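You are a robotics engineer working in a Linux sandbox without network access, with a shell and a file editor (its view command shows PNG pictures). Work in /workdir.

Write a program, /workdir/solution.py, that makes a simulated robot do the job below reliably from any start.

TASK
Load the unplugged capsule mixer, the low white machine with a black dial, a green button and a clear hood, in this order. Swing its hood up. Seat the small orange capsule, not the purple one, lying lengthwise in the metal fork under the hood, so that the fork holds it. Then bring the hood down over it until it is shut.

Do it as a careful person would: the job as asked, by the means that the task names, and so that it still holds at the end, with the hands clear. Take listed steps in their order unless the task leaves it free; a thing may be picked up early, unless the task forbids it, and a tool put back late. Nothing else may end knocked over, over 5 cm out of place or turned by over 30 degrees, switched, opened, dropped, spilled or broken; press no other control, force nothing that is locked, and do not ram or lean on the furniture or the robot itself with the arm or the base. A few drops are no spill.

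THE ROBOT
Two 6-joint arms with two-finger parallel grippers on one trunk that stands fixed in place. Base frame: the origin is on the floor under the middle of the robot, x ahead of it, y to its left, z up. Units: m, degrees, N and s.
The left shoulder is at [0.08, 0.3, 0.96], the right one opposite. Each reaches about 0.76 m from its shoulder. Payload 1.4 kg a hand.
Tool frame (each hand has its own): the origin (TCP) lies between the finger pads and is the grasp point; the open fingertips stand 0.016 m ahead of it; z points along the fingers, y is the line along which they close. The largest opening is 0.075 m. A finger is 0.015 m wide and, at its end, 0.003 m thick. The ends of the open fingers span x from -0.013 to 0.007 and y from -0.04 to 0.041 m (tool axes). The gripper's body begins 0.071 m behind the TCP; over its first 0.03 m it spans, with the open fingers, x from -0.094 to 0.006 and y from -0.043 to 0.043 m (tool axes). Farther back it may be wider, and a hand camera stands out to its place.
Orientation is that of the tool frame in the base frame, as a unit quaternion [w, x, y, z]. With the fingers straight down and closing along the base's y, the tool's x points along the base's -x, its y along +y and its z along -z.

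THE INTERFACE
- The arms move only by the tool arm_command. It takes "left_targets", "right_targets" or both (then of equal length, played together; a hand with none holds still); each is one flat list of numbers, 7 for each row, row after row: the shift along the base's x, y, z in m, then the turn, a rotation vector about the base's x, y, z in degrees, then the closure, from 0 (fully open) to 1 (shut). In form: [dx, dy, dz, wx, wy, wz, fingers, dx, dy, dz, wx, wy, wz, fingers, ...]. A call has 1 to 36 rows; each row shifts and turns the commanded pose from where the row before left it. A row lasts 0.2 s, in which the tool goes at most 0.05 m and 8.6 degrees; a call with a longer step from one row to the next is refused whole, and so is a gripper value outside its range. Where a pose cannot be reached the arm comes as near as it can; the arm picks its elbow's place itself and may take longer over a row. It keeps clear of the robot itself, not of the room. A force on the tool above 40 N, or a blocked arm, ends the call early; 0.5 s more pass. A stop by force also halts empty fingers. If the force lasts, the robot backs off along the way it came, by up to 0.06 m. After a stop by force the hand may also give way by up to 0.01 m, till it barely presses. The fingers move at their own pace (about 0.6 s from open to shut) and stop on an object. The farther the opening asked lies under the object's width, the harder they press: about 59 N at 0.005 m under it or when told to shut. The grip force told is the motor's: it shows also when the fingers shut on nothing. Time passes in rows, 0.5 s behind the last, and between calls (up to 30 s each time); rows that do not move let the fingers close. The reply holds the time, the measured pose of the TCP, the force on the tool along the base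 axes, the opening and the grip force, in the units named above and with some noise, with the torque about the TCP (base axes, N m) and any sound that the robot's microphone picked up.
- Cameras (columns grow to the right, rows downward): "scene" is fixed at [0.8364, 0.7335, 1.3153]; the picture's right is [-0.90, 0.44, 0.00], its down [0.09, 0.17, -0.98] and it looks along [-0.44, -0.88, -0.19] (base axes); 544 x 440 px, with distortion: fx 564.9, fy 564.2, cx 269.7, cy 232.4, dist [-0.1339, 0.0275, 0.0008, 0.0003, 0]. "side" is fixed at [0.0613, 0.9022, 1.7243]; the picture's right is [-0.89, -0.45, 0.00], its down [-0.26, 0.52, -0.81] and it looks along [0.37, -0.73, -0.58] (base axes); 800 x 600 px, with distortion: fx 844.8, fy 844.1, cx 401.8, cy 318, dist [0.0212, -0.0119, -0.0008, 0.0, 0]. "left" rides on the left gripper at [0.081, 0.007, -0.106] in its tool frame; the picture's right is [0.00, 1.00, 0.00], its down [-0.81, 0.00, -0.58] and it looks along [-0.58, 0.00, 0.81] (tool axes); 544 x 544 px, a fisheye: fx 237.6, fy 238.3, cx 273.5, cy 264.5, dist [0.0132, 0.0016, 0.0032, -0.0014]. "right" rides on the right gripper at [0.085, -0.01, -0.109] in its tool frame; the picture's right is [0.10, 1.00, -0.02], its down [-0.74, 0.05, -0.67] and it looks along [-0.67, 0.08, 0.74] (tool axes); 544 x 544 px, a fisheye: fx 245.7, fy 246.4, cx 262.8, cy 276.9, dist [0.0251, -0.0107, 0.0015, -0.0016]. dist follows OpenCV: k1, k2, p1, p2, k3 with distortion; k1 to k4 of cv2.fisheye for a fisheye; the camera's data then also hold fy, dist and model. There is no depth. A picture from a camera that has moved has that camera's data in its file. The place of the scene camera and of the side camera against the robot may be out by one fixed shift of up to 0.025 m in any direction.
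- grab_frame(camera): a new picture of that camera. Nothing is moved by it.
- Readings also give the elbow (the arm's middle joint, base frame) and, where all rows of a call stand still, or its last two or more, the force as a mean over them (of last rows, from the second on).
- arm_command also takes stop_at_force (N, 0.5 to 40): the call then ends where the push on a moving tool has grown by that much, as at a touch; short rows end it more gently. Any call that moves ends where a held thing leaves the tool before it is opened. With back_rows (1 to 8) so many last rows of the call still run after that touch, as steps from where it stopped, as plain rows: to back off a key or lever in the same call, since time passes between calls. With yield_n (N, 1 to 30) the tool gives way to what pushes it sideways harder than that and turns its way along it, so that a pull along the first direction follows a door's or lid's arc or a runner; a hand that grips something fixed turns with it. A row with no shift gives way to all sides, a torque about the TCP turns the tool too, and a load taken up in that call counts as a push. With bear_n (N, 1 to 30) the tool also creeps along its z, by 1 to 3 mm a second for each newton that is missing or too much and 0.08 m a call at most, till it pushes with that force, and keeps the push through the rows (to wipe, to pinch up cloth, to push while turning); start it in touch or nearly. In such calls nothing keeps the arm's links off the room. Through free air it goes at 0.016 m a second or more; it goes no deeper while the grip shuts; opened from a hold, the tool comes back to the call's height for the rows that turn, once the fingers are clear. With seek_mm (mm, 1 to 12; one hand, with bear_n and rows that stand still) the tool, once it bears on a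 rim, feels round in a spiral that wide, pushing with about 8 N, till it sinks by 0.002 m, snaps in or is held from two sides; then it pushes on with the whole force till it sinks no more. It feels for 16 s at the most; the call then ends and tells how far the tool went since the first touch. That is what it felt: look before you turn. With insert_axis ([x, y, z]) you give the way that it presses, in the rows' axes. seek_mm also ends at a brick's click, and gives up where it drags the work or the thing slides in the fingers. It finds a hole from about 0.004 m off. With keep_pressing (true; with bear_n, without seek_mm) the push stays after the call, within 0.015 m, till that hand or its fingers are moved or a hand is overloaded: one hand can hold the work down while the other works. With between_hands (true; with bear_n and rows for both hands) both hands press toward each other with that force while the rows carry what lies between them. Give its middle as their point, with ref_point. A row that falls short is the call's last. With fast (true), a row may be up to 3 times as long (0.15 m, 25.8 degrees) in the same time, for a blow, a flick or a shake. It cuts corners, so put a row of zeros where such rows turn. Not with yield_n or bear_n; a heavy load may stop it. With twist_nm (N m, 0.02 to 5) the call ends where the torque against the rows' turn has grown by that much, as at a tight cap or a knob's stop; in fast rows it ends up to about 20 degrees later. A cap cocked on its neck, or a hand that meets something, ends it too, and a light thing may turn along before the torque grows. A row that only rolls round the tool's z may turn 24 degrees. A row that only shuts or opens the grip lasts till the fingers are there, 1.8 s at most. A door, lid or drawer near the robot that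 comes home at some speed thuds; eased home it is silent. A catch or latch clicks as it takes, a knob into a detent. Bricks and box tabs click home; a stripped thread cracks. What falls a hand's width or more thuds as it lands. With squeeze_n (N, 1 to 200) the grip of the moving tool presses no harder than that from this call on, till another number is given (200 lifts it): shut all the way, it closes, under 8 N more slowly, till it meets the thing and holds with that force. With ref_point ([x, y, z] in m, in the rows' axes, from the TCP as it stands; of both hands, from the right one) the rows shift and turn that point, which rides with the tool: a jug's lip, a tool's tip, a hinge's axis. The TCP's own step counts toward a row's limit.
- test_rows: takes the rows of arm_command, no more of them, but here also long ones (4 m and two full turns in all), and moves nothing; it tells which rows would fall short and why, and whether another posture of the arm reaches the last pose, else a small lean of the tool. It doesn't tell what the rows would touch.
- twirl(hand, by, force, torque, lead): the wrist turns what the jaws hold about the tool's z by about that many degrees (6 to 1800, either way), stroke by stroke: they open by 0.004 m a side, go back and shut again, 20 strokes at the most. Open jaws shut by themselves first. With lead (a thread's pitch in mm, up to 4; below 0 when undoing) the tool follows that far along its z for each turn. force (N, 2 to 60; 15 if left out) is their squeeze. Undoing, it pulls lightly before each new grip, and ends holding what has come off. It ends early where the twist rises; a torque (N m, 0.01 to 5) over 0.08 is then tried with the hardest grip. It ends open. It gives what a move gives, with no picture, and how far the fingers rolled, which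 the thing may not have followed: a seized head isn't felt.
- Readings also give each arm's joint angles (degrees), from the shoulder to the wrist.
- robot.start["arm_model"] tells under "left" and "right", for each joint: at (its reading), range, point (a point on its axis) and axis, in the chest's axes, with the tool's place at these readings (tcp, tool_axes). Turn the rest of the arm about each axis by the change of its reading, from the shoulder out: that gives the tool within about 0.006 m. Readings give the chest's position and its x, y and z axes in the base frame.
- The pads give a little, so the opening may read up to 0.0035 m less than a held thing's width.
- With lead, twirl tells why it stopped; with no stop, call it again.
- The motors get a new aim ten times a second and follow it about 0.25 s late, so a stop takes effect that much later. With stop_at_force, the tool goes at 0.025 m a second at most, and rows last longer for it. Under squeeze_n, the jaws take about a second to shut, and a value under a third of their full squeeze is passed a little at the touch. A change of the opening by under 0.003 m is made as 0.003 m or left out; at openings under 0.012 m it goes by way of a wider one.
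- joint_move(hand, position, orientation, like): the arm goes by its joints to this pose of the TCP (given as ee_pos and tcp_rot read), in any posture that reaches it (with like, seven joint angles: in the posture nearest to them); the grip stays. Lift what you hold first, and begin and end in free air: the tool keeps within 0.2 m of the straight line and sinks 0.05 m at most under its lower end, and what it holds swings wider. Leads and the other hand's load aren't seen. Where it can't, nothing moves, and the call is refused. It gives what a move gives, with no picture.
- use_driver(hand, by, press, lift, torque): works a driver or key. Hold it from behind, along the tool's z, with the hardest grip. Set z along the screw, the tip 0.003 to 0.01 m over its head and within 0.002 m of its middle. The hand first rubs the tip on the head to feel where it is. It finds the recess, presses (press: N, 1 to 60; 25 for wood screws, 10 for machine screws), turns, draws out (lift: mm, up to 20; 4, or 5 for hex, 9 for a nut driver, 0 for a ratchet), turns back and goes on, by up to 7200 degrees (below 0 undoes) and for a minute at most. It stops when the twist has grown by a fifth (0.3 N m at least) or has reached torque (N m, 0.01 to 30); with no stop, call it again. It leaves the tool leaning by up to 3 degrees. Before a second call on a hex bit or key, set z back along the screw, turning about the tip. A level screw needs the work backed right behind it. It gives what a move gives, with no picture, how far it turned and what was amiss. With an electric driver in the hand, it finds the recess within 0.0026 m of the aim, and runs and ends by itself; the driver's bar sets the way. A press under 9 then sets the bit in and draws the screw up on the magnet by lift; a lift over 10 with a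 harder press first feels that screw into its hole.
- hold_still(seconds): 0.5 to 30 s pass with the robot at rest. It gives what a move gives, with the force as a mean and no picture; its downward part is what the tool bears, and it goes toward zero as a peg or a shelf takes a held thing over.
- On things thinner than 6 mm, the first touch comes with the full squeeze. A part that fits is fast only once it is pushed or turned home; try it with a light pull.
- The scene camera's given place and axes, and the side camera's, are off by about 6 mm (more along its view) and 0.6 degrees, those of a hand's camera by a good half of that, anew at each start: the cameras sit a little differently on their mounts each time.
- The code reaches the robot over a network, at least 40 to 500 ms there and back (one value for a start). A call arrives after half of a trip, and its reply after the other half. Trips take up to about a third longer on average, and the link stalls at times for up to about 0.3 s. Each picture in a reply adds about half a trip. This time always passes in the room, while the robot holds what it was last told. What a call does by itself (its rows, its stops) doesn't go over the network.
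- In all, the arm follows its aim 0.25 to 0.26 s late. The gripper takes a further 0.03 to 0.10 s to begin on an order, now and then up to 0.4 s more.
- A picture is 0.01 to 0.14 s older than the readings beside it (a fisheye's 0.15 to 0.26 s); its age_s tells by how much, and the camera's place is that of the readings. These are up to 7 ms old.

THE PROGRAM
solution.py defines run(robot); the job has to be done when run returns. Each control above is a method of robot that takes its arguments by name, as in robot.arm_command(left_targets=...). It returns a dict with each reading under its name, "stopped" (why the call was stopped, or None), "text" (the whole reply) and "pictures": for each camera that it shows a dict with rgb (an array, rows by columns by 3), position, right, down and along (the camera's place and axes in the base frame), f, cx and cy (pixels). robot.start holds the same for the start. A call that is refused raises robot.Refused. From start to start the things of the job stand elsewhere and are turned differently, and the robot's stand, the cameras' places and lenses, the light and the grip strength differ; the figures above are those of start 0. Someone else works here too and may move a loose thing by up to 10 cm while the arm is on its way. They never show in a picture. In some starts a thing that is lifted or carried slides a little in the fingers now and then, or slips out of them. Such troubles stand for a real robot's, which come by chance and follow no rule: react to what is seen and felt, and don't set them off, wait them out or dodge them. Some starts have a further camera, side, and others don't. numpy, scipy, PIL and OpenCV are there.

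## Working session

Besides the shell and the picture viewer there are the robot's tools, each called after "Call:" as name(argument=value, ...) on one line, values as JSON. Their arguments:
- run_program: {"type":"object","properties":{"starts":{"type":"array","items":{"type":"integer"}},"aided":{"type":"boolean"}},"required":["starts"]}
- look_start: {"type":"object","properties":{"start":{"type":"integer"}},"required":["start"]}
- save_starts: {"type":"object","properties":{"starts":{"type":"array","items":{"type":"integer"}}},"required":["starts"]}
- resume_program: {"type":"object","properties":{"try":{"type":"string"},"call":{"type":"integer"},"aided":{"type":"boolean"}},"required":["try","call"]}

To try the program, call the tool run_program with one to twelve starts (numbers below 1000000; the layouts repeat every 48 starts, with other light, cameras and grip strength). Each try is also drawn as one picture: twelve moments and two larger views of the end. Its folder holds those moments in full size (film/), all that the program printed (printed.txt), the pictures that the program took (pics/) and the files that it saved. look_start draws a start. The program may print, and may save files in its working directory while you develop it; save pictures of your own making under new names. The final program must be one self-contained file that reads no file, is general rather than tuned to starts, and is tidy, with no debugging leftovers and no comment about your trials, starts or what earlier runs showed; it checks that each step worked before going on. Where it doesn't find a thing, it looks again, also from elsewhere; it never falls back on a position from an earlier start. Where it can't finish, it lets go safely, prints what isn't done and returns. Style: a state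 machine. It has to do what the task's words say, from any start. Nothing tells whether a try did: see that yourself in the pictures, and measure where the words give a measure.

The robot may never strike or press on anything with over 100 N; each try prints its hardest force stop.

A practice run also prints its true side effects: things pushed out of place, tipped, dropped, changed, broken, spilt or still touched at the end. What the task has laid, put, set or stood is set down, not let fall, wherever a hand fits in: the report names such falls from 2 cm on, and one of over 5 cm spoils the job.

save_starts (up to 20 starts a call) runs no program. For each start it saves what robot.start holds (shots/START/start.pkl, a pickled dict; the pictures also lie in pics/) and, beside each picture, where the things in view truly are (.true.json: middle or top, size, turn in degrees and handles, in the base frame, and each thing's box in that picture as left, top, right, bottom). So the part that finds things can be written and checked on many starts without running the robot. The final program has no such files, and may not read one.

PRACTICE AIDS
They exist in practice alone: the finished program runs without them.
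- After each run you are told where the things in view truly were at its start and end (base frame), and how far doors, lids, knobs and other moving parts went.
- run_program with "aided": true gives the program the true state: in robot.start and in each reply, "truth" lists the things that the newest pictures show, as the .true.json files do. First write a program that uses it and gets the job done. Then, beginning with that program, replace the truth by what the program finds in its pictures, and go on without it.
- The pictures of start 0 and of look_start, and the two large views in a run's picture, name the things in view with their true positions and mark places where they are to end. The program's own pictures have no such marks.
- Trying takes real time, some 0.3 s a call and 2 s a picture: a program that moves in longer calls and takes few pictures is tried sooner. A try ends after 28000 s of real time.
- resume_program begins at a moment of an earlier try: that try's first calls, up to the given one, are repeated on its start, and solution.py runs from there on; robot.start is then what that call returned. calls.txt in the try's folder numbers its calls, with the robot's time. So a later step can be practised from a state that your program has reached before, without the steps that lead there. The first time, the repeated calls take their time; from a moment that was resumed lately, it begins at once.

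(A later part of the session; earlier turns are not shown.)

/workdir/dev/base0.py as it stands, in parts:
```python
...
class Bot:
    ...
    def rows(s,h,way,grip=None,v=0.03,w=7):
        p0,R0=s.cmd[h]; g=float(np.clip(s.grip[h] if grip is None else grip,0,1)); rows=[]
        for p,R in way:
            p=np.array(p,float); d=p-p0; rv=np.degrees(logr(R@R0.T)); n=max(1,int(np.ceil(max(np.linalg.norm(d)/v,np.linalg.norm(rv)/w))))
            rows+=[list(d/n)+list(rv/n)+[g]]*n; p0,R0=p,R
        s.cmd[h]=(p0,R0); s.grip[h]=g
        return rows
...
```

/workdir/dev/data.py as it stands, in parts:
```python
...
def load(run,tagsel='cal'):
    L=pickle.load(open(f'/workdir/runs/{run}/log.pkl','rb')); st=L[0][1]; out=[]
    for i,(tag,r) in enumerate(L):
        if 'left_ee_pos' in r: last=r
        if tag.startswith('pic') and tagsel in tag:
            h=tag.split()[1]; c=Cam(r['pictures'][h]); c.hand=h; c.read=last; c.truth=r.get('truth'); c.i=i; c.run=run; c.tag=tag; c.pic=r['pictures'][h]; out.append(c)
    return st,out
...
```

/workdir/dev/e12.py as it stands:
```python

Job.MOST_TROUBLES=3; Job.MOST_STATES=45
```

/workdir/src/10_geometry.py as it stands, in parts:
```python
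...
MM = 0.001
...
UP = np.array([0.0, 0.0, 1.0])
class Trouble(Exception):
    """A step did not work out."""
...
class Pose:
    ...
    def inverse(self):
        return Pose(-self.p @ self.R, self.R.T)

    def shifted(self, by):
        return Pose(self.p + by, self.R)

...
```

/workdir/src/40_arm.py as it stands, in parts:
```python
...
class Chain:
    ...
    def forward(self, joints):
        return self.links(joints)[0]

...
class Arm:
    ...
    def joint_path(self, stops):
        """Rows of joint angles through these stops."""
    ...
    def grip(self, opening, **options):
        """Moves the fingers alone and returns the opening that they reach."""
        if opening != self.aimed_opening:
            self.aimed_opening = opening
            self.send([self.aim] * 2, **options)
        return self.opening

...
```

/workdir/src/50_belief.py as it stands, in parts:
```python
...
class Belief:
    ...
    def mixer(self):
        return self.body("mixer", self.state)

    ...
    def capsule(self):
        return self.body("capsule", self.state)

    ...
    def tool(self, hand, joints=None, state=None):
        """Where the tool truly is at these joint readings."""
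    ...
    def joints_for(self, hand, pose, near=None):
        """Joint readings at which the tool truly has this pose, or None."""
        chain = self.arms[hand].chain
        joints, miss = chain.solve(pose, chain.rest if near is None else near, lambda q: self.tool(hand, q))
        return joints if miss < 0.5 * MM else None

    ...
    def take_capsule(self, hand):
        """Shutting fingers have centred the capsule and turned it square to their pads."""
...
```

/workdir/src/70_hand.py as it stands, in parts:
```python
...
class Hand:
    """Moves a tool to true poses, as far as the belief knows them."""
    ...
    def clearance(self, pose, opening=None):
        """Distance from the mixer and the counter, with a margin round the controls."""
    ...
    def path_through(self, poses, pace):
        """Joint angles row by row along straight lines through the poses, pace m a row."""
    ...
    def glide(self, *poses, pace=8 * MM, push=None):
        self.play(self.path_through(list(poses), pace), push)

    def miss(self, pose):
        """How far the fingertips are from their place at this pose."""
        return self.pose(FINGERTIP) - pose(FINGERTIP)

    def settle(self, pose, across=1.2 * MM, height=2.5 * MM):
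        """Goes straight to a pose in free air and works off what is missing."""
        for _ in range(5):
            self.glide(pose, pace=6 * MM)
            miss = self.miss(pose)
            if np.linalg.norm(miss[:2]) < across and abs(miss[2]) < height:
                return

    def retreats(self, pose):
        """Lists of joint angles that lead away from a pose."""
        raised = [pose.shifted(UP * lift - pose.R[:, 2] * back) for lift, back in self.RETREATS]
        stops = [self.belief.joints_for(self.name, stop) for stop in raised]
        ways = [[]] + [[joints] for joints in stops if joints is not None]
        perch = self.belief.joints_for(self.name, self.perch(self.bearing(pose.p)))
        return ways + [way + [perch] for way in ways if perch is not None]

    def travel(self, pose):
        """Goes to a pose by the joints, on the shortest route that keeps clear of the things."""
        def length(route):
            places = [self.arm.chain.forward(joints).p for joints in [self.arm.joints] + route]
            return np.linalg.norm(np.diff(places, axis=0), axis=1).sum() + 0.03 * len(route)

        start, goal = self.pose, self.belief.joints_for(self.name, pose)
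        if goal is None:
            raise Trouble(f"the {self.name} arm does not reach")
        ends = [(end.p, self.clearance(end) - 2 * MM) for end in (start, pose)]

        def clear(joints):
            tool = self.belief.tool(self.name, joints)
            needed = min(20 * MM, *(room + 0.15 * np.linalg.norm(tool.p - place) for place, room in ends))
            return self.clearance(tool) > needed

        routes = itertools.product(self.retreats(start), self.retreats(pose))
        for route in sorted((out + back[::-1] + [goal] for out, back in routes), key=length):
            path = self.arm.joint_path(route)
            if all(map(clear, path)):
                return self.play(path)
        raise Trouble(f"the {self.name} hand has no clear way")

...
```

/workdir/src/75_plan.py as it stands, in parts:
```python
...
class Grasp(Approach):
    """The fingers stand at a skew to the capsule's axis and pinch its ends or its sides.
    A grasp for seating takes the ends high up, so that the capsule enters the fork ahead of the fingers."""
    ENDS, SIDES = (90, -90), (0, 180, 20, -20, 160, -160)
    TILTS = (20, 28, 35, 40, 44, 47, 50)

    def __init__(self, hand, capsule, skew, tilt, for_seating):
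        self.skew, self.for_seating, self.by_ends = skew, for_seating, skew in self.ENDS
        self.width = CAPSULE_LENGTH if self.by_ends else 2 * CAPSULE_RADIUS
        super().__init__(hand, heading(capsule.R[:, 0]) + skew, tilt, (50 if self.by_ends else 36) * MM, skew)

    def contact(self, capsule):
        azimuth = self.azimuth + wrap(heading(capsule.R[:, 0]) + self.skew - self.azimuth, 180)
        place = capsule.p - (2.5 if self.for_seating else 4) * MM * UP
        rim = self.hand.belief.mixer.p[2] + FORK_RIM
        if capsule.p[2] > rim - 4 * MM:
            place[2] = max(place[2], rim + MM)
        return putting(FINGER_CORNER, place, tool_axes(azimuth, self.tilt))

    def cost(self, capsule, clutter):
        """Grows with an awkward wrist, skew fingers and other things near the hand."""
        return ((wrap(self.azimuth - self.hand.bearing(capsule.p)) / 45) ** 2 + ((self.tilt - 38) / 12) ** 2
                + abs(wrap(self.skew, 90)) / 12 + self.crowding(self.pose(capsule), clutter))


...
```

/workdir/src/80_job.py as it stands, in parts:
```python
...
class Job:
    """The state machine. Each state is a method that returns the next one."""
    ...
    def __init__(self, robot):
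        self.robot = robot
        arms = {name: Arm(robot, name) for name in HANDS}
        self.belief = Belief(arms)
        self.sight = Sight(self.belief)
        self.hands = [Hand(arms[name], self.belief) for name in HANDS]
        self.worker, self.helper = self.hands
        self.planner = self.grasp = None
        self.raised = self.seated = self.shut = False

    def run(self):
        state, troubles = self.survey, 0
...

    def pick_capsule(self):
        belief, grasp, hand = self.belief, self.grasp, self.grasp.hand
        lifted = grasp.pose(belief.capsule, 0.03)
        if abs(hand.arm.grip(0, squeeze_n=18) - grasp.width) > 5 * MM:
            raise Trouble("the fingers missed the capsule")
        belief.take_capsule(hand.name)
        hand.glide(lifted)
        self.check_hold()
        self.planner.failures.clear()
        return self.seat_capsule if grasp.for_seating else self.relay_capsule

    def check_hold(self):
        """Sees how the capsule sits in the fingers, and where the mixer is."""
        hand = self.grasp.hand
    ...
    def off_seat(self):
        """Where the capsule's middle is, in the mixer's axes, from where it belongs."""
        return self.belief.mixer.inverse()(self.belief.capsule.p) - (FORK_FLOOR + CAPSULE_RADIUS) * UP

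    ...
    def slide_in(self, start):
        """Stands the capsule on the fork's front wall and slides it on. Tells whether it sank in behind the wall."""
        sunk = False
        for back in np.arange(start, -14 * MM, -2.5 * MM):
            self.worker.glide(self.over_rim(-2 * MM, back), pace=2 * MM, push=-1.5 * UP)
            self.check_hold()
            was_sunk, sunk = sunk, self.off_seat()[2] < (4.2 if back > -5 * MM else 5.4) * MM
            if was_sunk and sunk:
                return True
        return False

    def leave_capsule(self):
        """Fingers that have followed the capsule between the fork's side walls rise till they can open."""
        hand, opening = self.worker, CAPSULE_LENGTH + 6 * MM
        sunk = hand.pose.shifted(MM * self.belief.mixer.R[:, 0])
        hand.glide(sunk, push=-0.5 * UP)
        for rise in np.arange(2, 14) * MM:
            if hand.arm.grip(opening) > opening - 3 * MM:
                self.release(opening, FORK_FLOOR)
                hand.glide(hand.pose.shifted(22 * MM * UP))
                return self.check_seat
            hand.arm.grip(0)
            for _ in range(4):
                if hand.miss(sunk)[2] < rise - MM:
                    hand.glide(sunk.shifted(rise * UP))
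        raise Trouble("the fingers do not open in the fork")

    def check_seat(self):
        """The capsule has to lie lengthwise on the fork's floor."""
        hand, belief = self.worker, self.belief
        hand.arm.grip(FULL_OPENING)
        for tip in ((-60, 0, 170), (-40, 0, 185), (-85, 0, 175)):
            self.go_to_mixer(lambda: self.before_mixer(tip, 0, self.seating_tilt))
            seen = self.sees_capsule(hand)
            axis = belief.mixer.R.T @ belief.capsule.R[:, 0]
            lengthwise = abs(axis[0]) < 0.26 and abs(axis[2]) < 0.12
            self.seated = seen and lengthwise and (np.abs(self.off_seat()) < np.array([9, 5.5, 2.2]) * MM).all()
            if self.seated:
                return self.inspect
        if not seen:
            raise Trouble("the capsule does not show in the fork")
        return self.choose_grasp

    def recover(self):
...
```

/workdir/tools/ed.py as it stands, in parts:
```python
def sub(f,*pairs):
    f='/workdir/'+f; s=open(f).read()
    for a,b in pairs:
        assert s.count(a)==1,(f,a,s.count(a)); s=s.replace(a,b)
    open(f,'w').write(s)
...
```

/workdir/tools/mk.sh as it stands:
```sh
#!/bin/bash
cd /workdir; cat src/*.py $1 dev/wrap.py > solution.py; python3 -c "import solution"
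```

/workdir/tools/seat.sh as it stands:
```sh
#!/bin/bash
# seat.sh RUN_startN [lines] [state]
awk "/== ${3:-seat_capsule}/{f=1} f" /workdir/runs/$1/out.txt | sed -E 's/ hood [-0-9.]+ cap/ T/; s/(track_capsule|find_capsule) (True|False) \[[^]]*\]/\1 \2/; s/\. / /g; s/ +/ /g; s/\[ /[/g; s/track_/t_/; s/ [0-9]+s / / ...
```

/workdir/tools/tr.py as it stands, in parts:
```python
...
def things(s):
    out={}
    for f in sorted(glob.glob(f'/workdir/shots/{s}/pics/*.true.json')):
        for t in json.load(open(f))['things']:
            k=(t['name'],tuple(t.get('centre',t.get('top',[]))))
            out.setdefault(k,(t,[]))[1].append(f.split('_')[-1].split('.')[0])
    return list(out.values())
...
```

```bash
cd /workdir && for s in 52 54 56 58 59 63 64 67 68 70 71 72; do echo "--- $s"; grep -B8 -A0 '== seat_capsule' runs/017_start$s/out.txt | grep -E 'track_capsule' | sed -E 's/ hood [-0-9.]+ cap/ T/; s/(track_capsule|find_capsule) (True|False) \[[^]]*\]/\1 \2/; s/\. / /g; s/ +/ /g; s/\[ /[/g; s/track_/t_/' | cut -c1-140; done; tools/seat.sh 017_start54 14 leave_capsule | cut -c1-140
```

```text
--- 52
 78 t_capsule True 123 rel [-117.8 -178.4 7.3] T [-117 -178 7.] 117.0 0
 81 t_capsule True 123 held [5.2 0.2 14.7] [90 -0 -138.] rel [-118.5 -176 34.8] T [-119 -176 34.] 117.0 0
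--- 54
 77 t_capsule True -93 rel [-89.4 -182.5 7.2] T [-88 -177 7.] 88.0 0
 80 t_capsule True -93 held [3.9 -0.1 13.8] [-90 -0 129.] rel [-97.9 -176.6 36.2] T [-95 -176 35.] 89.0 0
 218 t_capsule True 59 rel [-84.6 -183.1 7.1] T [-84 -182 7.] 64.0 0
 221 t_capsule True 59 held [6.5 0.4 15.1] [90 -1 -131.] rel [-92.6 -178.5 36.9] T [-92 -178 36.] 64.0 0
--- 56
 103 t_capsule True -125 rel [-88.4 -178.3 7.2] T [-87 -177 7.] -126.0 0
 106 t_capsule True -126 held [6.5 -0.5 12.1] [-90 0 140.] rel [-99.2 -171.3 35.6] T [-97 -170 35.] -126.0 0
--- 58
 77 t_capsule True -88 rel [-87.6 -171.9 7.3] T [-87 -171 7.] -96.0 0
 80 t_capsule True -88 held [5 -0.5 12.1] [-90 -0 141.] rel [-98.1 -164.7 38.6] T [-98 -165 38.] -95.0 0
--- 59
 77 t_capsule True 90 rel [-88.3 -174.1 6.8] T [-89 -173 7.] 95.0 0
 80 t_capsule True 89 held [6.6 0.2 13.7] [91 0 -139.] rel [-97.7 -171 35 ] T [-99 -169 34.] 94.0 0
--- 63
 84 t_capsule True -130 rel [-84.9 -281.1 7.2] T [-84 -278 7.] -129.0 0
 87 t_capsule True -129 held [4.2 -0.6 14.1] [-91 -1 130.] rel [-96.1 -270.9 33.2] T [-95 -268 31.] -128.0 0
--- 64
 82 t_capsule True 53 rel [-110.9 -247.9 7 ] T [-107 -245 7.] 56.0 0
 85 t_capsule True 52 held [6.5 -0 13 ] [90 -0 -135.] rel [-120.4 -241 34.5] T [-117 -238 33.] 55.0 0
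--- 67
 79 t_capsule True -129 rel [-84.4 -178.9 7.2] T [-82 -178 7.] -124.0 0
 82 t_capsule True -128 held [5.3 -0.6 13.2] [-91 -1 133.] rel [-94 -173.6 37 ] T [-90 -172 37.] -124.0 0
--- 68
 75 t_capsule True -128 rel [-86.4 -180.2 7.1] T [-85 -178 7.] -125.0 0
 78 t_capsule True -127 held [8.7 -0.6 12.1] [-90 -1 133.] rel [-98.6 -173.1 33 ] T [-96 -172 31.] -125.0 0
--- 70
 75 t_capsule True -99 rel [-91.3 -179.5 7.1] T [-92 -178 7.] -101.0 0
 78 t_capsule True -98 held [1.8 -0.5 11.7] [-90 -0 138.] rel [-101.8 -173.6 36.5] T [-101 -171 35.] -101.0 0
 179 t_capsule True -94 rel [-43.3 72.6 102.3] T [-42 73 101.] -98.0 2
 182 t_capsule True -94 held [4.3 -0.6 13.7] [-91 0 136.] rel [-44.6 71.8 130.7] T [-42 73 130.] -98.0 2
--- 71
 55 t_capsule True -78 rel [-74.1 -179.5 7.1] T [-74 -179 7.] -74.0 0
 58 t_capsule True -78 held [3.8 -0.5 9.6] [-90 -0 142.] rel [-86.4 -173.4 36.9] T [-84 -171 36.] -74.0 1
--- 72
 74 t_capsule True -138 rel [-91 -183.8 7.1] T [-88 -182 7.] -140.0 0
 77 t_capsule True -137 held [4.5 -0.4 12.6] [-91 -1 139.] rel [-100.1 -177 35.9] T [-99 -176 35.] -139.0 0
 173 t_capsule True -88 rel [-52.6 -0.2 102.1] T [-51 1 101.] -90.0 3
 176 t_capsule True -88 held [3.6 -0.2 12.8] [-89 -1 139.] rel [-52.9 -0 130.8] T [-52 1 131.] -90.0 3
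== leave_capsule 
 152 l 1 tip [1.6 0.6 119.1] err [-1.5 0.3 1.2] F [-3 0.4 0 ] push [-0 -0 -0.5] T [1 0 119.] 90.0 3
 153 l grip 39.0 -> 33.0 0.1 T [1 0 119.] 90.0 2
 154 l grip 0 -> 32.5 13.8 T [1 0 119.] 90.0 2
 155 l 1 tip [1.8 1.1 119.8] err [-1.2 0.8 -0.2] F [3.4 -1.8 1.5] T [1 0 119.] 90.0 2
 156 l grip 39.0 -> 33.0 0.1 T [1 0 118.] 90.0 2
 157 l grip 0 -> 32.5 14.6 T [1 0 119.] 90.0 2
 158 l 1 tip [3.6 0.1 125.9] err [0.5 -0.3 4.9] F [-3.2 0.8 -2.5] T [3 0 125.] 90.0 3
 159 l grip 39.0 -> 39.5 0.2 T [1 0 117.] 91.0 35
 159 l grip 39.0 -> 39.5 0.2 T [1 0 117.] 91.0 35
 160 l 3 tip [5 -0.6 148.1] err [1.3 -0.7 0 ] F [-7.1 2.6 -2.5] T [1 0 117.] 91.0 35
== check_seat 
 161 l grip 75.0 -> 74.9 0.1 T [1 0 117.] 91.0 35
 162 l 5 tip [-58.8 -0.1 168.1] err [1.2 -0.1 -1.9] F [5 -0.9 3.1] T [1 0 117.] 91.0 35
```

```bash
cd /workdir && f(){ sed -E 's/ hood [-0-9.]+ cap/ T/; s/(track_capsule|find_capsule) (True|False) \[[^]]*\]/\1 \2/; s/\. / /g; s/ +/ /g; s/\[ /[/g; s/track_/t_/; s/ [0-9]+s / /; s/F \[[^]]*\]//' | grep -v 't_mixer True' | cut -c1-130; }; for s in 70 71 58; do echo "--- $s"; grep -m1 -B17 '== seat_capsule' runs/017_start$s/out.txt | f; done; echo; tools/seat.sh 017_start72 30 seat_capsule | sed -E 's/F \[[^]]*\]//; s/push \[[^]]*\]//; s/t_capsule //' | awk '/tip/{sub(/ T .*/,""); printf "%s", $0; next} {print}' | cut -c1-170
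```

```text
--- 70
 68 t_capsule True -99 rel [-91.7 -179.4 7.1] T [-92 -178 7.] -101.0 0
 69 l 8 tip [-103 -167.1 51.2] err [-0.3 0.9 0.3]  T [-92 -178 7.] -101.0 0
 70 t_capsule True -99 rel [-91.4 -179.4 7.1] T [-92 -178 7.] -101.0 0
 71 l 6 tip [-93.6 -175.3 20.4] err [-1.1 0.5 -1.5]  T [-92 -178 7.] -101.0 0
 72 t_capsule True -99 rel [-91.3 -179.4 7.1] T [-92 -178 7.] -101.0 0
 73 l 3 tip [-84.8 -182 10.2] err [2.3 -1.8 4.2]  T [-92 -178 7.] -101.0 0
 74 l 1 tip [-87.4 -180.4 6 ] err [-0.3 -0.3 0.1]  T [-92 -178 7.] -101.0 0
 75 t_capsule True -99 rel [-91.3 -179.5 7.1] T [-92 -178 7.] -101.0 0
== pick_capsule 
 76 l grip 0 -> 32.5 14.4 T [-93 -177 7.] -101.0 0
 77 l 5 tip [-97.7 -173.4 31.1] err [-0.4 -1.3 -4.9]  T [-101 -171 35.] -101.0 0
 78 t_capsule True -98 held [1.8 -0.5 11.7] [-90 -0 138.] rel [-101.8 -173.6 36.5] T [-101 -171 35.] -101.0 0
== seat_capsule 
--- 71
 48 l 20 tip [-103.7 -158.6 94.9] err [-2.3 -0.1 -0.6]  T [-74 -179 7.] -74.0 0
 49 t_capsule True -79 rel [-73.9 -180.1 7 ] T [-74 -179 7.] -74.0 0
 50 l 8 tip [-85 -169.4 51.9] err [0.7 -0.6 1.3]  T [-74 -179 7.] -74.0 0
 51 t_capsule True -79 rel [-73.8 -179.8 6.9] T [-74 -179 7.] -74.0 0
 52 l 6 tip [-75.1 -175.9 23.2] err [0.1 -0.9 1.7]  T [-74 -179 7.] -74.0 0
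 53 t_capsule True -78 rel [-74 -179.6 7.1] T [-74 -179 7.] -74.0 0
 54 l 4 tip [-69.7 -177.2 5 ] err [0.2 1.2 -0.6]  T [-74 -179 7.] -74.0 0
 55 t_capsule True -78 rel [-74.1 -179.5 7.1] T [-74 -179 7.] -74.0 0
== pick_capsule 
 56 l grip 0 -> 32.4 15.0 T [-74 -179 7.] -74.0 0
 57 l 5 tip [-80.5 -171.4 30.9] err [0.1 0.3 -4.7]  T [-84 -171 36.] -74.0 1
 58 t_capsule True -78 held [3.8 -0.5 9.6] [-90 -0 142.] rel [-86.4 -173.4 36.9] T [-84 -171 36.] -74.0 1
== seat_capsule 
--- 58
 69 t_capsule True -88 rel [-87.5 -172.5 7.1] T [-87 -171 7.] -96.0 0
 70 l 8 tip [-98.4 -162.4 52.1] err [-0.7 0.1 1.5]  T [-87 -171 7.] -96.0 0
 71 t_capsule True -88 rel [-87.4 -172.5 7 ] T [-87 -171 7.] -96.0 0
 72 l 6 tip [-88.3 -169.6 21.3] err [-0.1 -0.5 -0.3]  T [-87 -171 7.] -96.0 0
 73 t_capsule True -88 rel [-87.4 -172.1 7.1] T [-87 -171 7.] -96.0 0
 74 l 3 tip [-84.6 -170.7 2.4] err [-1.7 1.6 -3.2]  T [-87 -171 7.] -96.0 0
 75 l 1 tip [-81.6 -173.5 4.1] err [1.6 -0.9 -1.5]  T [-87 -171 7.] -96.0 0
 76 l 1 tip [-82.3 -173.3 4.6] err [0.9 -0.7 -1 ]  T [-87 -171 7.] -96.0 0
 77 t_capsule True -88 rel [-87.6 -171.9 7.3] T [-87 -171 7.] -96.0 0
== pick_capsule 
 78 l grip 0 -> 32.3 11.0 T [-88 -174 7.] -95.0 0
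 79 l 5 tip [-92.9 -164.9 35.5] err [0 0.5 -0.3]  T [-98 -165 38.] -95.0 0
 80 t_capsule True -88 held [5 -0.5 12.1] [-90 -0 141.] rel [-98.1 -164.7 38.6] T [-98 -165 38.] -95.0 0
== seat_capsule 

== sea
 78 l 15 tip [-56.3 0.5 147.6] err [-1 0.1 -4.2]  80 True -87 held [4.6 -0.5 12.7] [-91 -1 139.] rel [-60.8 -2.4 152 ] T [-61 -2 152.] -90.0 0
 81 l 5 tip [-25 -1 135.5] err [0.4 -1.5 -1.4]  82 True -87 held [4.6 -0.5 12.7] [-91 -1 140.] rel [-29.8 -0.9 138.7] T [-30 -0 139.] -90.0 0
 83 l 4 tip [-8.4 1.9 126 ] err [-2.1 1.4 -1 ]  84 l 1 tip [-7.7 1.1 126.8] err [-1.3 0.6 -0.2]  85 True -87 held [4.6 -0.5 12.7] [-91 -2 139.] rel [-12.5 0.7 129.7] T [-
 86 l 6 tip [-6.9 -0 118.5] err [-2.5 -0.6 1.6]   87 True -87 held [4.7 -0.5 12.4] [-91 -1 139.] rel [-11.6 -0.2 121.5] T [-12 0 121.] -90.0 1
 88 l 3 tip [-4.9 0.3 118.7] err [-3.3 -0.2 1.9]   89 True -87 held [4.8 -0.4 12.3] [-92 -1 140.] rel [-9.8 -0.1 121.7] T [-10 0 121.] -90.0 0
 90 l 3 tip [-1 -0.3 119.2] err [-2.1 -0.8 2.4]   91 True -87 held [4.7 -0.4 12.1] [-91 -2 140.] rel [-6 -0.7 122.5] T [-7 0 121.] -90.0 0
 92 l 3 tip [1.9 -0.8 119 ] err [-1.7 -1.2 2.4]   93 True -87 held [4.9 -0.4 11.8] [-91 -2 141.] rel [-3.2 -1.1 122.4] T [-4 -1 121.] -90.0 0
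 94 l 3 tip [3.5 -1 116.8] err [-2.9 -1.4 0.4]   95 True -86 held [4.7 -0.4 11.3] [-91 -2 141.] rel [-1.8 -1.6 120.7] T [-3 -1 119.] -90.0 0
 96 l 3 tip [5.8 -1.3 116.5] err [-3.3 -1.8 0.6]   97 True -87 held [5 -0.4 11.2] [-91 -2 141.] rel [-0.2 -1.5 120.8] T [-0 -2 119.] -90.0 1
 98 l 4 tip [9.2 -1.2 116.8] err [-2.7 -1.6 0.6]   99 True -87 held [5.1 -0.4 11.2] [-91 -2 141.] rel [3.1 -1.7 120.5] T [3 -1 119.] -90.0 1
 100 l 3 tip [9.3 -1.4 116.6] err [-5.1 -1.8 0.4]   101 True -87 held [5 -0.3 11.1] [-91 -2 141.] rel [3.7 -1.8 120.3] T [3 -2 119.] -90.0 1
 102 l 4 tip [9.6 -1.2 116.8] err [-7.3 -1.8 0.8]   103 True -87 held [5.3 -0.3 10.8] [-91 -2 140.] rel [3.8 -1.6 120.7] T [3 -2 119.] -90.0 1
 104 l 5 tip [9.9 -1.3 116.6] err [-9.9 -1.9 0.6]   105 True -88 held [5.4 -0.3 10.7] [-90 -1 140.] rel [3.7 -1.7 120.7] T [3 -2 120.] -90.0 2
 106 l 2 tip [8.8 -1.1 124.7] err [-1.3 0.5 -0.9]   107 l 3 tip [-7.2 -0.5 127.3] err [1.3 -0.7 1.3] 
```

```bash
cd /workdir && cat > dev/g1.py <<'EOF'
import sys,glob,pickle,re,numpy as np
np.set_printoptions(precision=1,suppress=True)
for d in sorted(glob.glob('runs/01[4567]_start*')):
    L=pickle.load(open(d+'/log.pkl','rb')); O=pickle.load(open(d+'/ops.pkl','rb'))
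    for o in O:
        if o[1]=='take_capsule':
            i=o[2]; h=o[3][0]
            if L[i][1][h+'_grip_width']<0.025: continue
            a=np.array(L[i-2][1][h+'_ee_pos']); b=np.array(L[i][1][h+'_ee_pos'])
            st=L[i+2][2][0] if len(L[i+2])>2 else None
            if st is None: continue
            t=np.radians(180-abs(np.degrees(st[10])))
            print(d[5:],h[0],i,'grip move',(b-a)*1000,'held',st[5:8]*1000,'depth %.1f'%((7-st[5]*1000)*np.sin(t)+(16-st[7]*1000)*np.cos(t)))
EOF
python3 dev/g1.py
```

```text
014_start17 r 66 grip move [ 0.9  0.9 -0.4] held [ 5.3 -0.1  9.9] depth 5.7
014_start17 l 86 grip move [1.8 0.4 0.3] held [ 6.3 -0.4 12.4] depth 3.2
014_start21 l 85 grip move [ 0.5  0.  -0.6] held [ 6.  -0.5 12.4] depth 3.4
014_start33 r 73 grip move [-0.2 -0.6  0.1] held [ 6.  -0.2 13.8] depth 2.3
014_start43 r 53 grip move [-0.3 -0.1 -1.8] held [ 2.8  0.4 10.6] depth 6.7
014_start43 l 73 grip move [ 2.3 -0.7 -4.3] held [ 2.4  0.1 10.4] depth 7.2
015_start18 r 77 grip move [2.2 0.1 0.4] held [ 3.9 -0.4 12.6] depth 4.6
015_start18 l 98 grip move [ 1.3 -0.9  0.9] held [ 5.6 -0.5 13.4] depth 2.8
015_start44 l 83 grip move [ 2.8 -2.1  1.9] held [ 7.3  0.4 11.9] depth 2.3
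015_start7 l 77 grip move [ 1.3 -0.7 -0.9] held [ 2.4  0.7 13.3] depth 5.2
015_start9 r 91 grip move [-1.1  0.  -2. ] held [ 2.6 -0.  11.8] depth 6.0
015_start9 l 111 grip move [ 3.5 -1.2  2.2] held [ 7.3 -0.4 12.8] depth 2.3
016_start12 l 75 grip move [ 0.   0.1 -0.2] held [ 4.  -0.5 12.9] depth 4.3
016_start14 l 102 grip move [ 1.6 -0.6 -3. ] held [ 2.3  0.1 10.8] depth 7.0
016_start17 r 66 grip move [0.  0.7 1.3] held [ 4.5  0.4 11.8] depth 4.6
016_start17 l 88 grip move [ 0.1  0.3 -0.3] held [ 4.9  0.  11.8] depth 4.6
016_start21 l 74 grip move [ 0.7  1.  -0.6] held [ 6.7 -0.2 13.3] depth 2.3
016_start27 l 57 grip move [ 0.2 -0.1 -0.1] held [ 4.9 -0.6 13.5] depth 3.2
016_start7 l 73 grip move [ 0.   0.1 -1.1] held [ 4.3  0.9 13.7] depth 3.5
017_start52 l 79 grip move [-0.5  0.2  0.1] held [ 5.2  0.2 14.7] depth 2.2
017_start54 r 57 grip move [-1.3  1.2 -2.6] held [ 4.4 -0.  11.5] depth 5.1
017_start54 l 78 grip move [0.4 1.1 0.1] held [ 3.9 -0.1 13.8] depth 3.8
017_start54 l 200 grip move [0.  0.7 2.4] held [ 7.2  0.4 15. ] depth 0.4
017_start54 l 219 grip move [ 0.   0.  -0.1] held [ 6.5  0.4 15.1] depth 1.0
017_start56 l 104 grip move [ 1.3 -0.3 -1. ] held [ 6.5 -0.5 12.1] depth 3.3
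017_start58 r 57 grip move [-0.1 -0.5 -0.1] held [ 4.2 -0.3 12.1] depth 4.8
017_start58 l 78 grip move [0.2 0.1 0. ] held [ 5.  -0.5 12.1] depth 4.3
017_start59 r 57 grip move [-0.2  0.5 -0.8] held [ 3.1  0.4 10.7] depth 6.6
017_start59 l 78 grip move [ 2.2 -1.3 -0.2] held [ 6.6  0.2 13.7] depth 2.0
017_start63 l 85 grip move [ 0.4 -0.1 -1.5] held [ 4.2 -0.6 14.1] depth 3.4
017_start64 l 83 grip move [ 2.1 -2.1  1.1] held [ 6.5 -0.  13. ] depth 2.4
017_start67 l 80 grip move [ 2.   0.1 -0.2] held [ 5.3 -0.6 13.2] depth 3.1
017_start68 l 76 grip move [ 3.1 -3.4  3. ] held [ 8.7 -0.6 12.1] depth 1.4
017_start70 r 56 grip move [ 0.1  1.1 -0.4] held [ 2.6 -0.2 12.8] depth 5.3
017_start70 l 76 grip move [-1.   2.  -4.1] held [ 1.8 -0.5 11.7] depth 6.6
017_start70 l 180 grip move [ 0.1 -0.2  0.2] held [ 4.3 -0.6 13.7] depth 3.5
017_start71 l 56 grip move [ 1.1 -1.6 -3.4] held [ 3.8 -0.5  9.6] depth 7.0
017_start72 l 75 grip move [0.2 0.4 0. ] held [ 4.5 -0.4 12.6] depth 4.2
017_start72 l 174 grip move [-1.5  0.8 -3.3] held [ 3.6 -0.2 12.8] depth 4.7
```

```bash
cd /workdir && cat > dev/g2.py <<'EOF'
import sys,glob,pickle,re,numpy as np
np.set_printoptions(precision=1,suppress=True)
from collections import defaultdict
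S=defaultdict(list)
for d in sorted(glob.glob('runs/01[67]_start*')):
    L=pickle.load(open(d+'/log.pkl','rb'))
    last=None
    for i,e in enumerate(L):
        if e[0]!='go': continue
        k=e[2]; h='left' if 'left_targets' in k else 'right'; rows=np.array(k[h+'_targets']).reshape(-1,7)
        if last is not None and np.abs(rows[:,:6]).max()<1e-9:
            dv=(np.array(e[1][h+'_ee_pos'])-last[h+'_ee_pos'])*1000
            w0,w1=last[h+'_grip_width'],e[1][h+'_grip_width']
            kind=('close' if w1<w0 else 'open')+(' contact%d'%(w1>0.025 and (1+(w1>0.045))) if e[1][h+'_gripper_force']>5 else '')+(' sq' if 'squeeze_n' in k else '')
            S[kind].append(np.linalg.norm(dv))
        last=e[1]
for k,v in S.items(): print(k,len(v),np.percentile(v,[25,50,75,90,100]))
EOF
python3 dev/g2.py
```

```text
close sq 18 [0.7 1.2 1.7 2.5 2.8]
open 237 [ 0.5  1.7  3.7  4.9 11.8]
close 52 [1.  2.1 3.7 6.5 7.6]
close contact2 sq 36 [0.6 1.3 1.7 2.4 2.9]
close contact0 sq 13 [1.1 1.4 2.  3.3 3.9]
close contact1 sq 27 [0.5 1.4 2.9 3.8 5.5]
close contact1 24 [0.1 0.2 0.3 1.1 2.5]
```

```bash
cd /workdir && cat > dev/g3.py <<'EOF'
import sys,glob,pickle,re,numpy as np
np.set_printoptions(precision=0,suppress=True)
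out=[]
for d in sorted(glob.glob('runs/01[67]_start*')):
    L=pickle.load(open(d+'/log.pkl','rb'))
    last=None; st=None; pts=[]
    for i,e in enumerate(L):
        if e[0].startswith('pic') and len(e)>2: st=e[2]
        if e[0]!='go': continue
        k=e[2]; h='left' if 'left_targets' in k else 'right'; rows=np.array(k[h+'_targets']).reshape(-1,7)
        if last is not None and st is not None and st[2]==h:
            P=np.array(last[h+'_ee_pos'])+np.cumsum(rows[:,:3],0)-st[0][:3]; c,s=np.cos(st[0][3]),np.sin(st[0][3])
            pts+=list(P@np.array([[c,-s,0],[s,c,0],[0,0,1]])*1000)
        last=e[1]
    pts=np.array(pts); out.append('%s minx %.0f maxz %.0f'%(d[14:],pts[:,0].min(),pts[:,2].max()))
print('; '.join(out))
EOF
python3 dev/g3.py; grep -h '!!' runs/01[3-7]_start*/out.txt | sed -E 's/[0-9.]+/N/g' | sort | uniq -c | sort -rn | head
```

```text
12 minx -191 maxz 169; 14 minx -184 maxz 162; 17 minx -104 maxz 176; 21 minx -217 maxz 163; 27 minx -141 maxz 183; 7 minx -240 maxz 153; 52 minx -164 maxz 222; 54 minx -113 maxz 199; 56 minx -120 maxz 169; 58 minx -190 maxz 154; 59 minx -108 maxz 186; 63 minx -105 maxz 167; 64 minx -132 maxz 182; 67 minx -101 maxz 172; 68 minx -100 maxz 173; 70 minx -115 maxz 205; 71 minx -133 maxz 213; 72 minx -165 maxz 184
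     28    !! ['heard: click']
     27    !! ['stops so far: N']
      1    !! ['stops so far: N', 'stopped in row N (left hand): the arm was blocked (hand on something outside); the commanded pose is now the measured one']
      1    !! ['heard: click', 'stops so far: N']
```

```bash
cd /workdir && for d in runs/01[4-7]_start*; do awk '/^== /{f=($2=="check_seat")} f&&/_capsule (True|False)/' $d/out.txt | sed -E "s/.*(track|find)_capsule (T|F)[a-z]* .*rel/${d##*start} \1\2/; s/hood [-0-9.]+ cap/T/; s/\. / /g; s/ +/ /g; s/\[ /[/g"; done | paste - - | cut -c1-160; cat tools/ed.py
```

```text
17 trackT [1.3 -1.2 114.3] T [2 -1 115.] -90.0 0	21 trackT [-2.4 -0.4 116 ] T [-1 -0 114.] -89.0 0
33 trackT [0.7 -0.9 115.6] T [2 1 115.] -89.0 0	43 trackT [-3.1 0.7 116.3] T [-1 1 115.] 88.0 0
18 trackT [-0.3 0.3 116.5] T [2 1 115.] -91.0 0	44 trackT [-4 -1.4 116 ] T [-3 -1 115.] 91.0 0
7 trackF [-4.7 -0.4 115 ] T [-1 -0 115.] 90.0 0	7 findF [-4.7 -0.4 115 ] T [-1 -0 115.] 90.0 0
7 trackF [-4.7 -0.3 115 ] T [-1 1 115.] 90.0 0	7 findT [-34.3 -2.7 102 ] T [-1 1 115.] 90.0 0
7 trackT [-32.4 -2.8 102.1] T [-1 1 115.] 90.0 0	9 trackT [-1.7 -1.3 115.8] T [-0 -1 114.] -91.0 0
12 trackT [-2.1 1.4 116.3] T [-1 2 115.] -90.0 0	14 trackT [-6 -0.9 116.3] T [-2 -1 115.] 89.0 0
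17 trackT [0.2 3.4 115.3] T [-0 -1 115.] -93.0 0	21 trackT [1.7 -1.1 116 ] T [3 -1 114.] -90.0 0
27 trackT [1 -1.6 116 ] T [3 -1 115.] -91.0 0	7 trackT [3.7 -2.1 115.4] T [2 -2 115.] 89.0 0
52 trackT [-0.5 0.6 115 ] T [0 0 115.] 89.0 0	54 trackT [3.2 -5.9 118.1] T [1 0 117.] 91.0 35
54 trackT [1.9 -5.6 118.3] T [1 0 117.] 91.0 35	54 trackT [2.5 -5.6 118.1] T [1 0 117.] 91.0 35
54 trackT [-1.7 -0.1 119.9] T [1 0 117.] 91.0 35	54 trackT [-1.4 0.1 119.8] T [1 0 117.] 91.0 35
54 trackT [-1.4 0.1 119.8] T [1 0 117.] 91.0 35	54 trackT [2.2 -1.4 115.6] T [2 -2 115.] 91.0 0
56 trackT [-0.9 -1.6 116 ] T [0 0 114.] -93.0 0	58 trackT [3.3 1 114.5] T [2 2 114.] -89.0 0
59 trackT [1.1 -0.5 114.9] T [0 0 115.] 86.0 0	63 trackT [2.5 0.1 115.4] T [3 1 115.] -90.0 0
64 trackT [-1.9 -0.3 114.9] T [-1 -0 115.] 89.0 0	67 trackT [0.8 0.7 115.7] T [3 1 115.] -91.0 0
68 trackT [-2.3 0.7 116 ] T [-0 1 115.] -91.0 0	70 trackT [1.7 -2.2 115 ] T [1 -2 115.] -90.0 0
71 trackT [-0.2 0.5 116.8] T [2 0 115.] -89.0 0	72 trackT [-1.1 -0 115.3] T [-1 1 114.] -90.0 0
def sub(f,*pairs):
    f='/workdir/'+f; s=open(f).read()
    for a,b in pairs:
        assert s.count(a)==1,(f,a,s.count(a)); s=s.replace(a,b)
    open(f,'w').write(s)
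def between(f,a,b,new):
    f='/workdir/'+f; s=open(f).read(); i=s.index(a); j=s.index(b,i+1); open(f,'w').write(s[:i]+new+s[j:])
```

```bash
cd /workdir && cp -r src dev/src_017 && python3 - <<'EOF'
import sys; sys.path.insert(0,'tools')
from ed import *
sub('src/75_plan.py',("TILTS = (20, 28, 35, 40, 44, 47, 50)","TILTS = (20, 28, 35, 40, 44, 47, 50, 55, 60)"))
sub('src/70_hand.py',
('''    def travel(self, pose):
        """Goes to a pose by the joints, on the shortest route that keeps clear of the things."""
        def length(route):
            places = [self.arm.chain.forward(joints).p for joints in [self.arm.joints] + route]
            return np.linalg.norm(np.diff(places, axis=0), axis=1).sum() + 0.03 * len(route)

        start, goal = self.pose, self.belief.joints_for(self.name, pose)
        if goal is None:
            raise Trouble(f"the {self.name} arm does not reach")
        ends = [(end.p, self.clearance(end) - 2 * MM) for end in (start, pose)]
''','''    def level_paths(self, pose):
        """Paths to a pose that rise, cross in a straight line and come down, the lowest first."""
        for lift in (0, 0.03, 0.08):
            top = max(self.pose.p[2], pose.p[2]) + lift
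            stops = [end.shifted((top - end.p[2]) * UP) for end in (self.pose, pose)]
            try:
                yield self.path_through(stops + [pose], 20 * MM)
            except Trouble:
                continue

    def joint_paths(self, pose):
        """Paths to a pose by the joints, the shortest first."""
        def length(route):
            places = [self.arm.chain.forward(joints).p for joints in [self.arm.joints] + route]
            return np.linalg.norm(np.diff(places, axis=0), axis=1).sum() + 0.03 * len(route)

        goal = self.belief.joints_for(self.name, pose)
        if goal is None:
            raise Trouble(f"the {self.name} arm does not reach")
        ways = itertools.product(self.retreats(self.pose), self.retreats(pose))
        for route in sorted((out + back[::-1] + [goal] for out, back in ways), key=length):
            yield self.arm.joint_path(route)

    def travel(self, pose):
        """Goes to a pose on a path that keeps clear of the things. Level paths keep a load over the counter."""
        ends = [(end.p, self.clearance(end) - 2 * MM) for end in (self.pose, pose)]
'''),
('''        routes = itertools.product(self.retreats(start), self.retreats(pose))
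        for route in sorted((out + back[::-1] + [goal] for out, back in routes), key=length):
            path = self.arm.joint_path(route)
            if all''','''        preferred = self.level_paths(pose) if self.belief.holder == self.name else ()
        for path in itertools.chain(preferred, self.joint_paths(pose)):
            if all'''))
sub('src/80_job.py',
('''        self.raised = self.seated = self.shut = False
''','''        self.raised = self.seated = self.shut = False
        self.seat_tolerance = np.array([9, 5.5, 2.5]) * MM
'''),
('''    def pick_capsule(self):
        belief, grasp, hand = self.belief, self.grasp, self.grasp.hand
        lifted = grasp.pose(belief.capsule, 0.03)
        if abs(hand.arm.grip(0, squeeze_n=18) - grasp.width) > 5 * MM:
            raise Trouble("the fingers missed the capsule")
        belief.take_capsule(hand.name)
''','''    def pick_capsule(self):
        """Grips and lifts the capsule. A grip for seating is taken anew if the hand sinks or rises as it shuts."""
        belief, grasp, hand = self.belief, self.grasp, self.grasp.hand
        pose, lifted = grasp.pose(belief.capsule), grasp.pose(belief.capsule, 0.03)
        for tolerance in (1.5 * MM, 2 * MM, np.inf):
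            if abs(hand.arm.grip(0, squeeze_n=18) - grasp.width) > 5 * MM:
                raise Trouble("the fingers missed the capsule")
            if not grasp.for_seating or abs(hand.miss(pose)[2] - 0.5 * MM) < tolerance:
                break
            hand.arm.grip(grasp.width + 10 * MM)
            hand.settle(pose, across=1.5 * MM, height=MM)
        belief.take_capsule(hand.name)
'''),
('''        """Stands the capsule on the fork's front wall and slides it on. Tells whether it sank in behind the wall."""
''','''        """Stands the capsule on the fork's front wall and slides it on.
        Tells whether it sank in behind that wall or was stopped by the back wall."""
'''),
('''            was_sunk, sunk = sunk, self.off_seat()[2] < (4.2 if back > -5 * MM else 5.4) * MM
            if was_sunk and sunk:
                return True
''','''            beyond, _, height = self.off_seat()
            was_sunk, sunk = sunk, height < (4.2 if back > -5 * MM else 5.4) * MM
            stopped = abs(beyond - 3 * MM) < 3 * MM and -back - beyond > 6 * MM and height < 6.5 * MM
            if (was_sunk and sunk) or stopped:
                return True
'''),
('''hand.glide(hand.pose.shifted(22 * MM * UP))''','''hand.glide(hand.pose.shifted(self.belief.mixer.R @ [-8 * MM, 0, 22 * MM]))'''),
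('''(np.abs(self.off_seat()) < np.array([9, 5.5, 2.2]) * MM).all()''','''(np.abs(self.off_seat()) < self.seat_tolerance).all()'''),
('''            raise Trouble("the capsule does not show in the fork")
''','''            raise Trouble("the capsule does not show in the fork")
        self.seat_tolerance[2] = min(self.seat_tolerance[2] + 0.5 * MM, 3.5 * MM)
'''))
EOF
tools/mk.sh dev/e12.py; sed -n 1,60p dev/off.py
```

```text
# offline helpers on top of the real sources
import glob,pickle,sys,time
for _f in sorted(glob.glob('/workdir/src/*.py')): exec(compile(open(_f).read(),_f,'exec'))
np.set_printoptions(precision=4,suppress=True,linewidth=200)
class Fake:
    def __init__(s,st): s.start=st
def loadrun(run):
    L=pickle.load(open(f'/workdir/runs/{run}/log.pkl','rb')); st=L[0][1]
    arms={h:Arm(Fake(st),h) for h in HANDS}; P=[]
    for i,e in enumerate(L):
        tag,r=e[:2]
        if 'left_ee_pos' in r:
            for a in arms.values(): a.read(r)
        if tag.startswith(('pic left','pic right')):
            a=arms[tag.split()[1]]; a.robot.grab_frame=lambda camera: r; p=a.picture(); p.raw=r['pictures'][a.hand]['rgb']; p.truth=r.get('truth'); p.tag=tag; p.i=i; p.extra=e[2] if len(e)>2 else None; P.append(p)
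    return st,arms,P
def draw(p,poses,names,size=(480,360),z=4,pad=15,lines=True):
    A=np.vstack([p.outline(PARTS[n].points,poses[PARTS[n].body],2.5)[1] for n in names])
    lo=np.clip(A.min(0)-pad,0,520); hi=np.clip(A.max(0)+pad,20,543); s=min(np.array(size)/(hi-lo)); c=(lo+hi)/2
    M=np.array([[-s,0,size[0]/2+s*c[0]],[0,-s,size[1]/2+s*c[1]]]); im=cv2.warpAffine(p.raw,M,size,flags=cv2.INTER_CUBIC)
    if lines:
        for u in A@M[:,:2].T+M[:,2]: cv2.circle(im,tuple(np.clip(u*16,-1e5,1e5).astype(int)),12,(0,255,255) if names[0] in CAPSULE else (255,0,0),-1,cv2.LINE_AA,4)
    cv2.putText(im,str(p.i),(3,14),0,.5,(255,255,0)); return im
def sheet(ims,n,f='/workdir/pics/m.png'):
    ims=list(ims)+[0*ims[0]]*(-len(ims)%n); cv2.imwrite(f,np.vstack([np.hstack(ims[i:i+n]) for i in range(0,len(ims),n)])[...,::-1])
def tget(T,name): return [t for t in T if t['name']==name]
def truth_of(p,purple_far=True):
    """(mixer pose, capsule place in mixer frame, tilt) from a picture's truth"""
    f=tget(p.truth or [],'mixer fork inside')
    if not f: return None
    M=Pose(np.array(f[0]['top'])-[0,0,.107],turn(UP*np.radians(f[0]['yaw']+90)))
    C=[(M.inverse()(t['centre']),t['tilt'],wrap(t['yaw']-f[0]['yaw']-90)) for t in tget(p.truth,'cement capsule')]
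    return M,C
def pnp(p,poses,names,bodies,reaches=(4,2.5,2.5,2.5)):
    """free 6-dof fit of the given bodies together"""
    from scipy.optimize import least_squares
    poses=dict(poses)
    for reach in reaches:
        ms=[p.edges(n,poses,reach)[0] for n in names]; c=poses[bodies[0]].p
        def mv(x):
            D=Pose(c+x[:3],turn(x[3:6]))@Pose(-c); o={b:D@poses[b] for b in bodies}
            if 'hood' in o: o['hood']=o['hood']@hood_pose(x[6])
            return o
        def res(x):
            o=mv(x); return np.r_[np.concatenate([((p.project(o[m.body](m.points))-m.pixels)*m.normals).sum(1) for m in ms]),x[:3]/.03,x[3:]/.1]
        r=least_squares(res,np.zeros(7),loss='cauchy',f_scale=.7,x_scale=[.001]*3+[.01]*4); poses.update(mv(r.x))
    return poses
def replay(run,each=None,upto=10**9,cache={}):
    """repeat the belief's operations of a run with the present code; each(op,state,picture,result,B,S)"""
    if cache.get('run')!=run: cache.clear(); cache.update(run=run,data=loadrun(run))
    st,arms,P=cache['data']; P={p.i:p for p in P}
    for a in arms.values(): a.read(st)
    B=Belief(arms); S=Sight(B)
    for cls,name,i,args,joints,state in pickle.load(open(f'/workdir/runs/{run}/ops.pkl','rb')):
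        if i>upto or i>max(P): break
        for h in arms: arms[h].joints=joints[h]
        pic=any(isinstance(x,str) and x=='PIC' for x in args)
        r=getattr(B if cls=='Belief' else S,name)(*[P[i] if isinstance(x,str) and x=='PIC' else x for x in args])
        if each and pic and name!='arrive': each(name,state,P[i],r,B,S)
    return B
```

```bash
cd /workdir && cat > dev/e13.py <<'EOF'

# fault injection: the fingers let the capsule go during a carry
Job.MOST_TROUBLES=5; Job.MOST_STATES=55
_play=Hand.play; _N=[0,False]
def _p2(s,path,push=None):
    B=s.belief
    mode=int(s.arm.robot.start['pictures']['left']['f']*10)%4
    if B.holder==s.name and not _N[1]:
        end=B.mixer.inverse()(B.tool(s.name,path[-1]).p)
        k=None
        if mode==0 and len(path)>8: k=len(path)//2
        if mode==1 and len(path)>8 and end[2]>0.12: k=int(len(path)*0.8)
        if mode==2 and len(path)>8 and end[2]>0.12: k=int(len(path)*0.55)
        if mode==3 and len(path)<=8 and end[2]>0.12: k=len(path)
        if k:
            _N[1]=True; _play(s,path[:k],push); print('drop mode',mode,(B.mixer.inverse()(B.capsule.p)*1000).round())
            s.arm.grip(s.arm.opening+8*MM); s.arm.grip(0); s.arm.aim,s.arm.knows_aim=s.arm.pose,False
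            raise Trouble('held back (injected)')
    _play(s,path,push)
Hand.play=_p2
EOF
tools/mk.sh dev/e13.py
```

```text
(no output)
```

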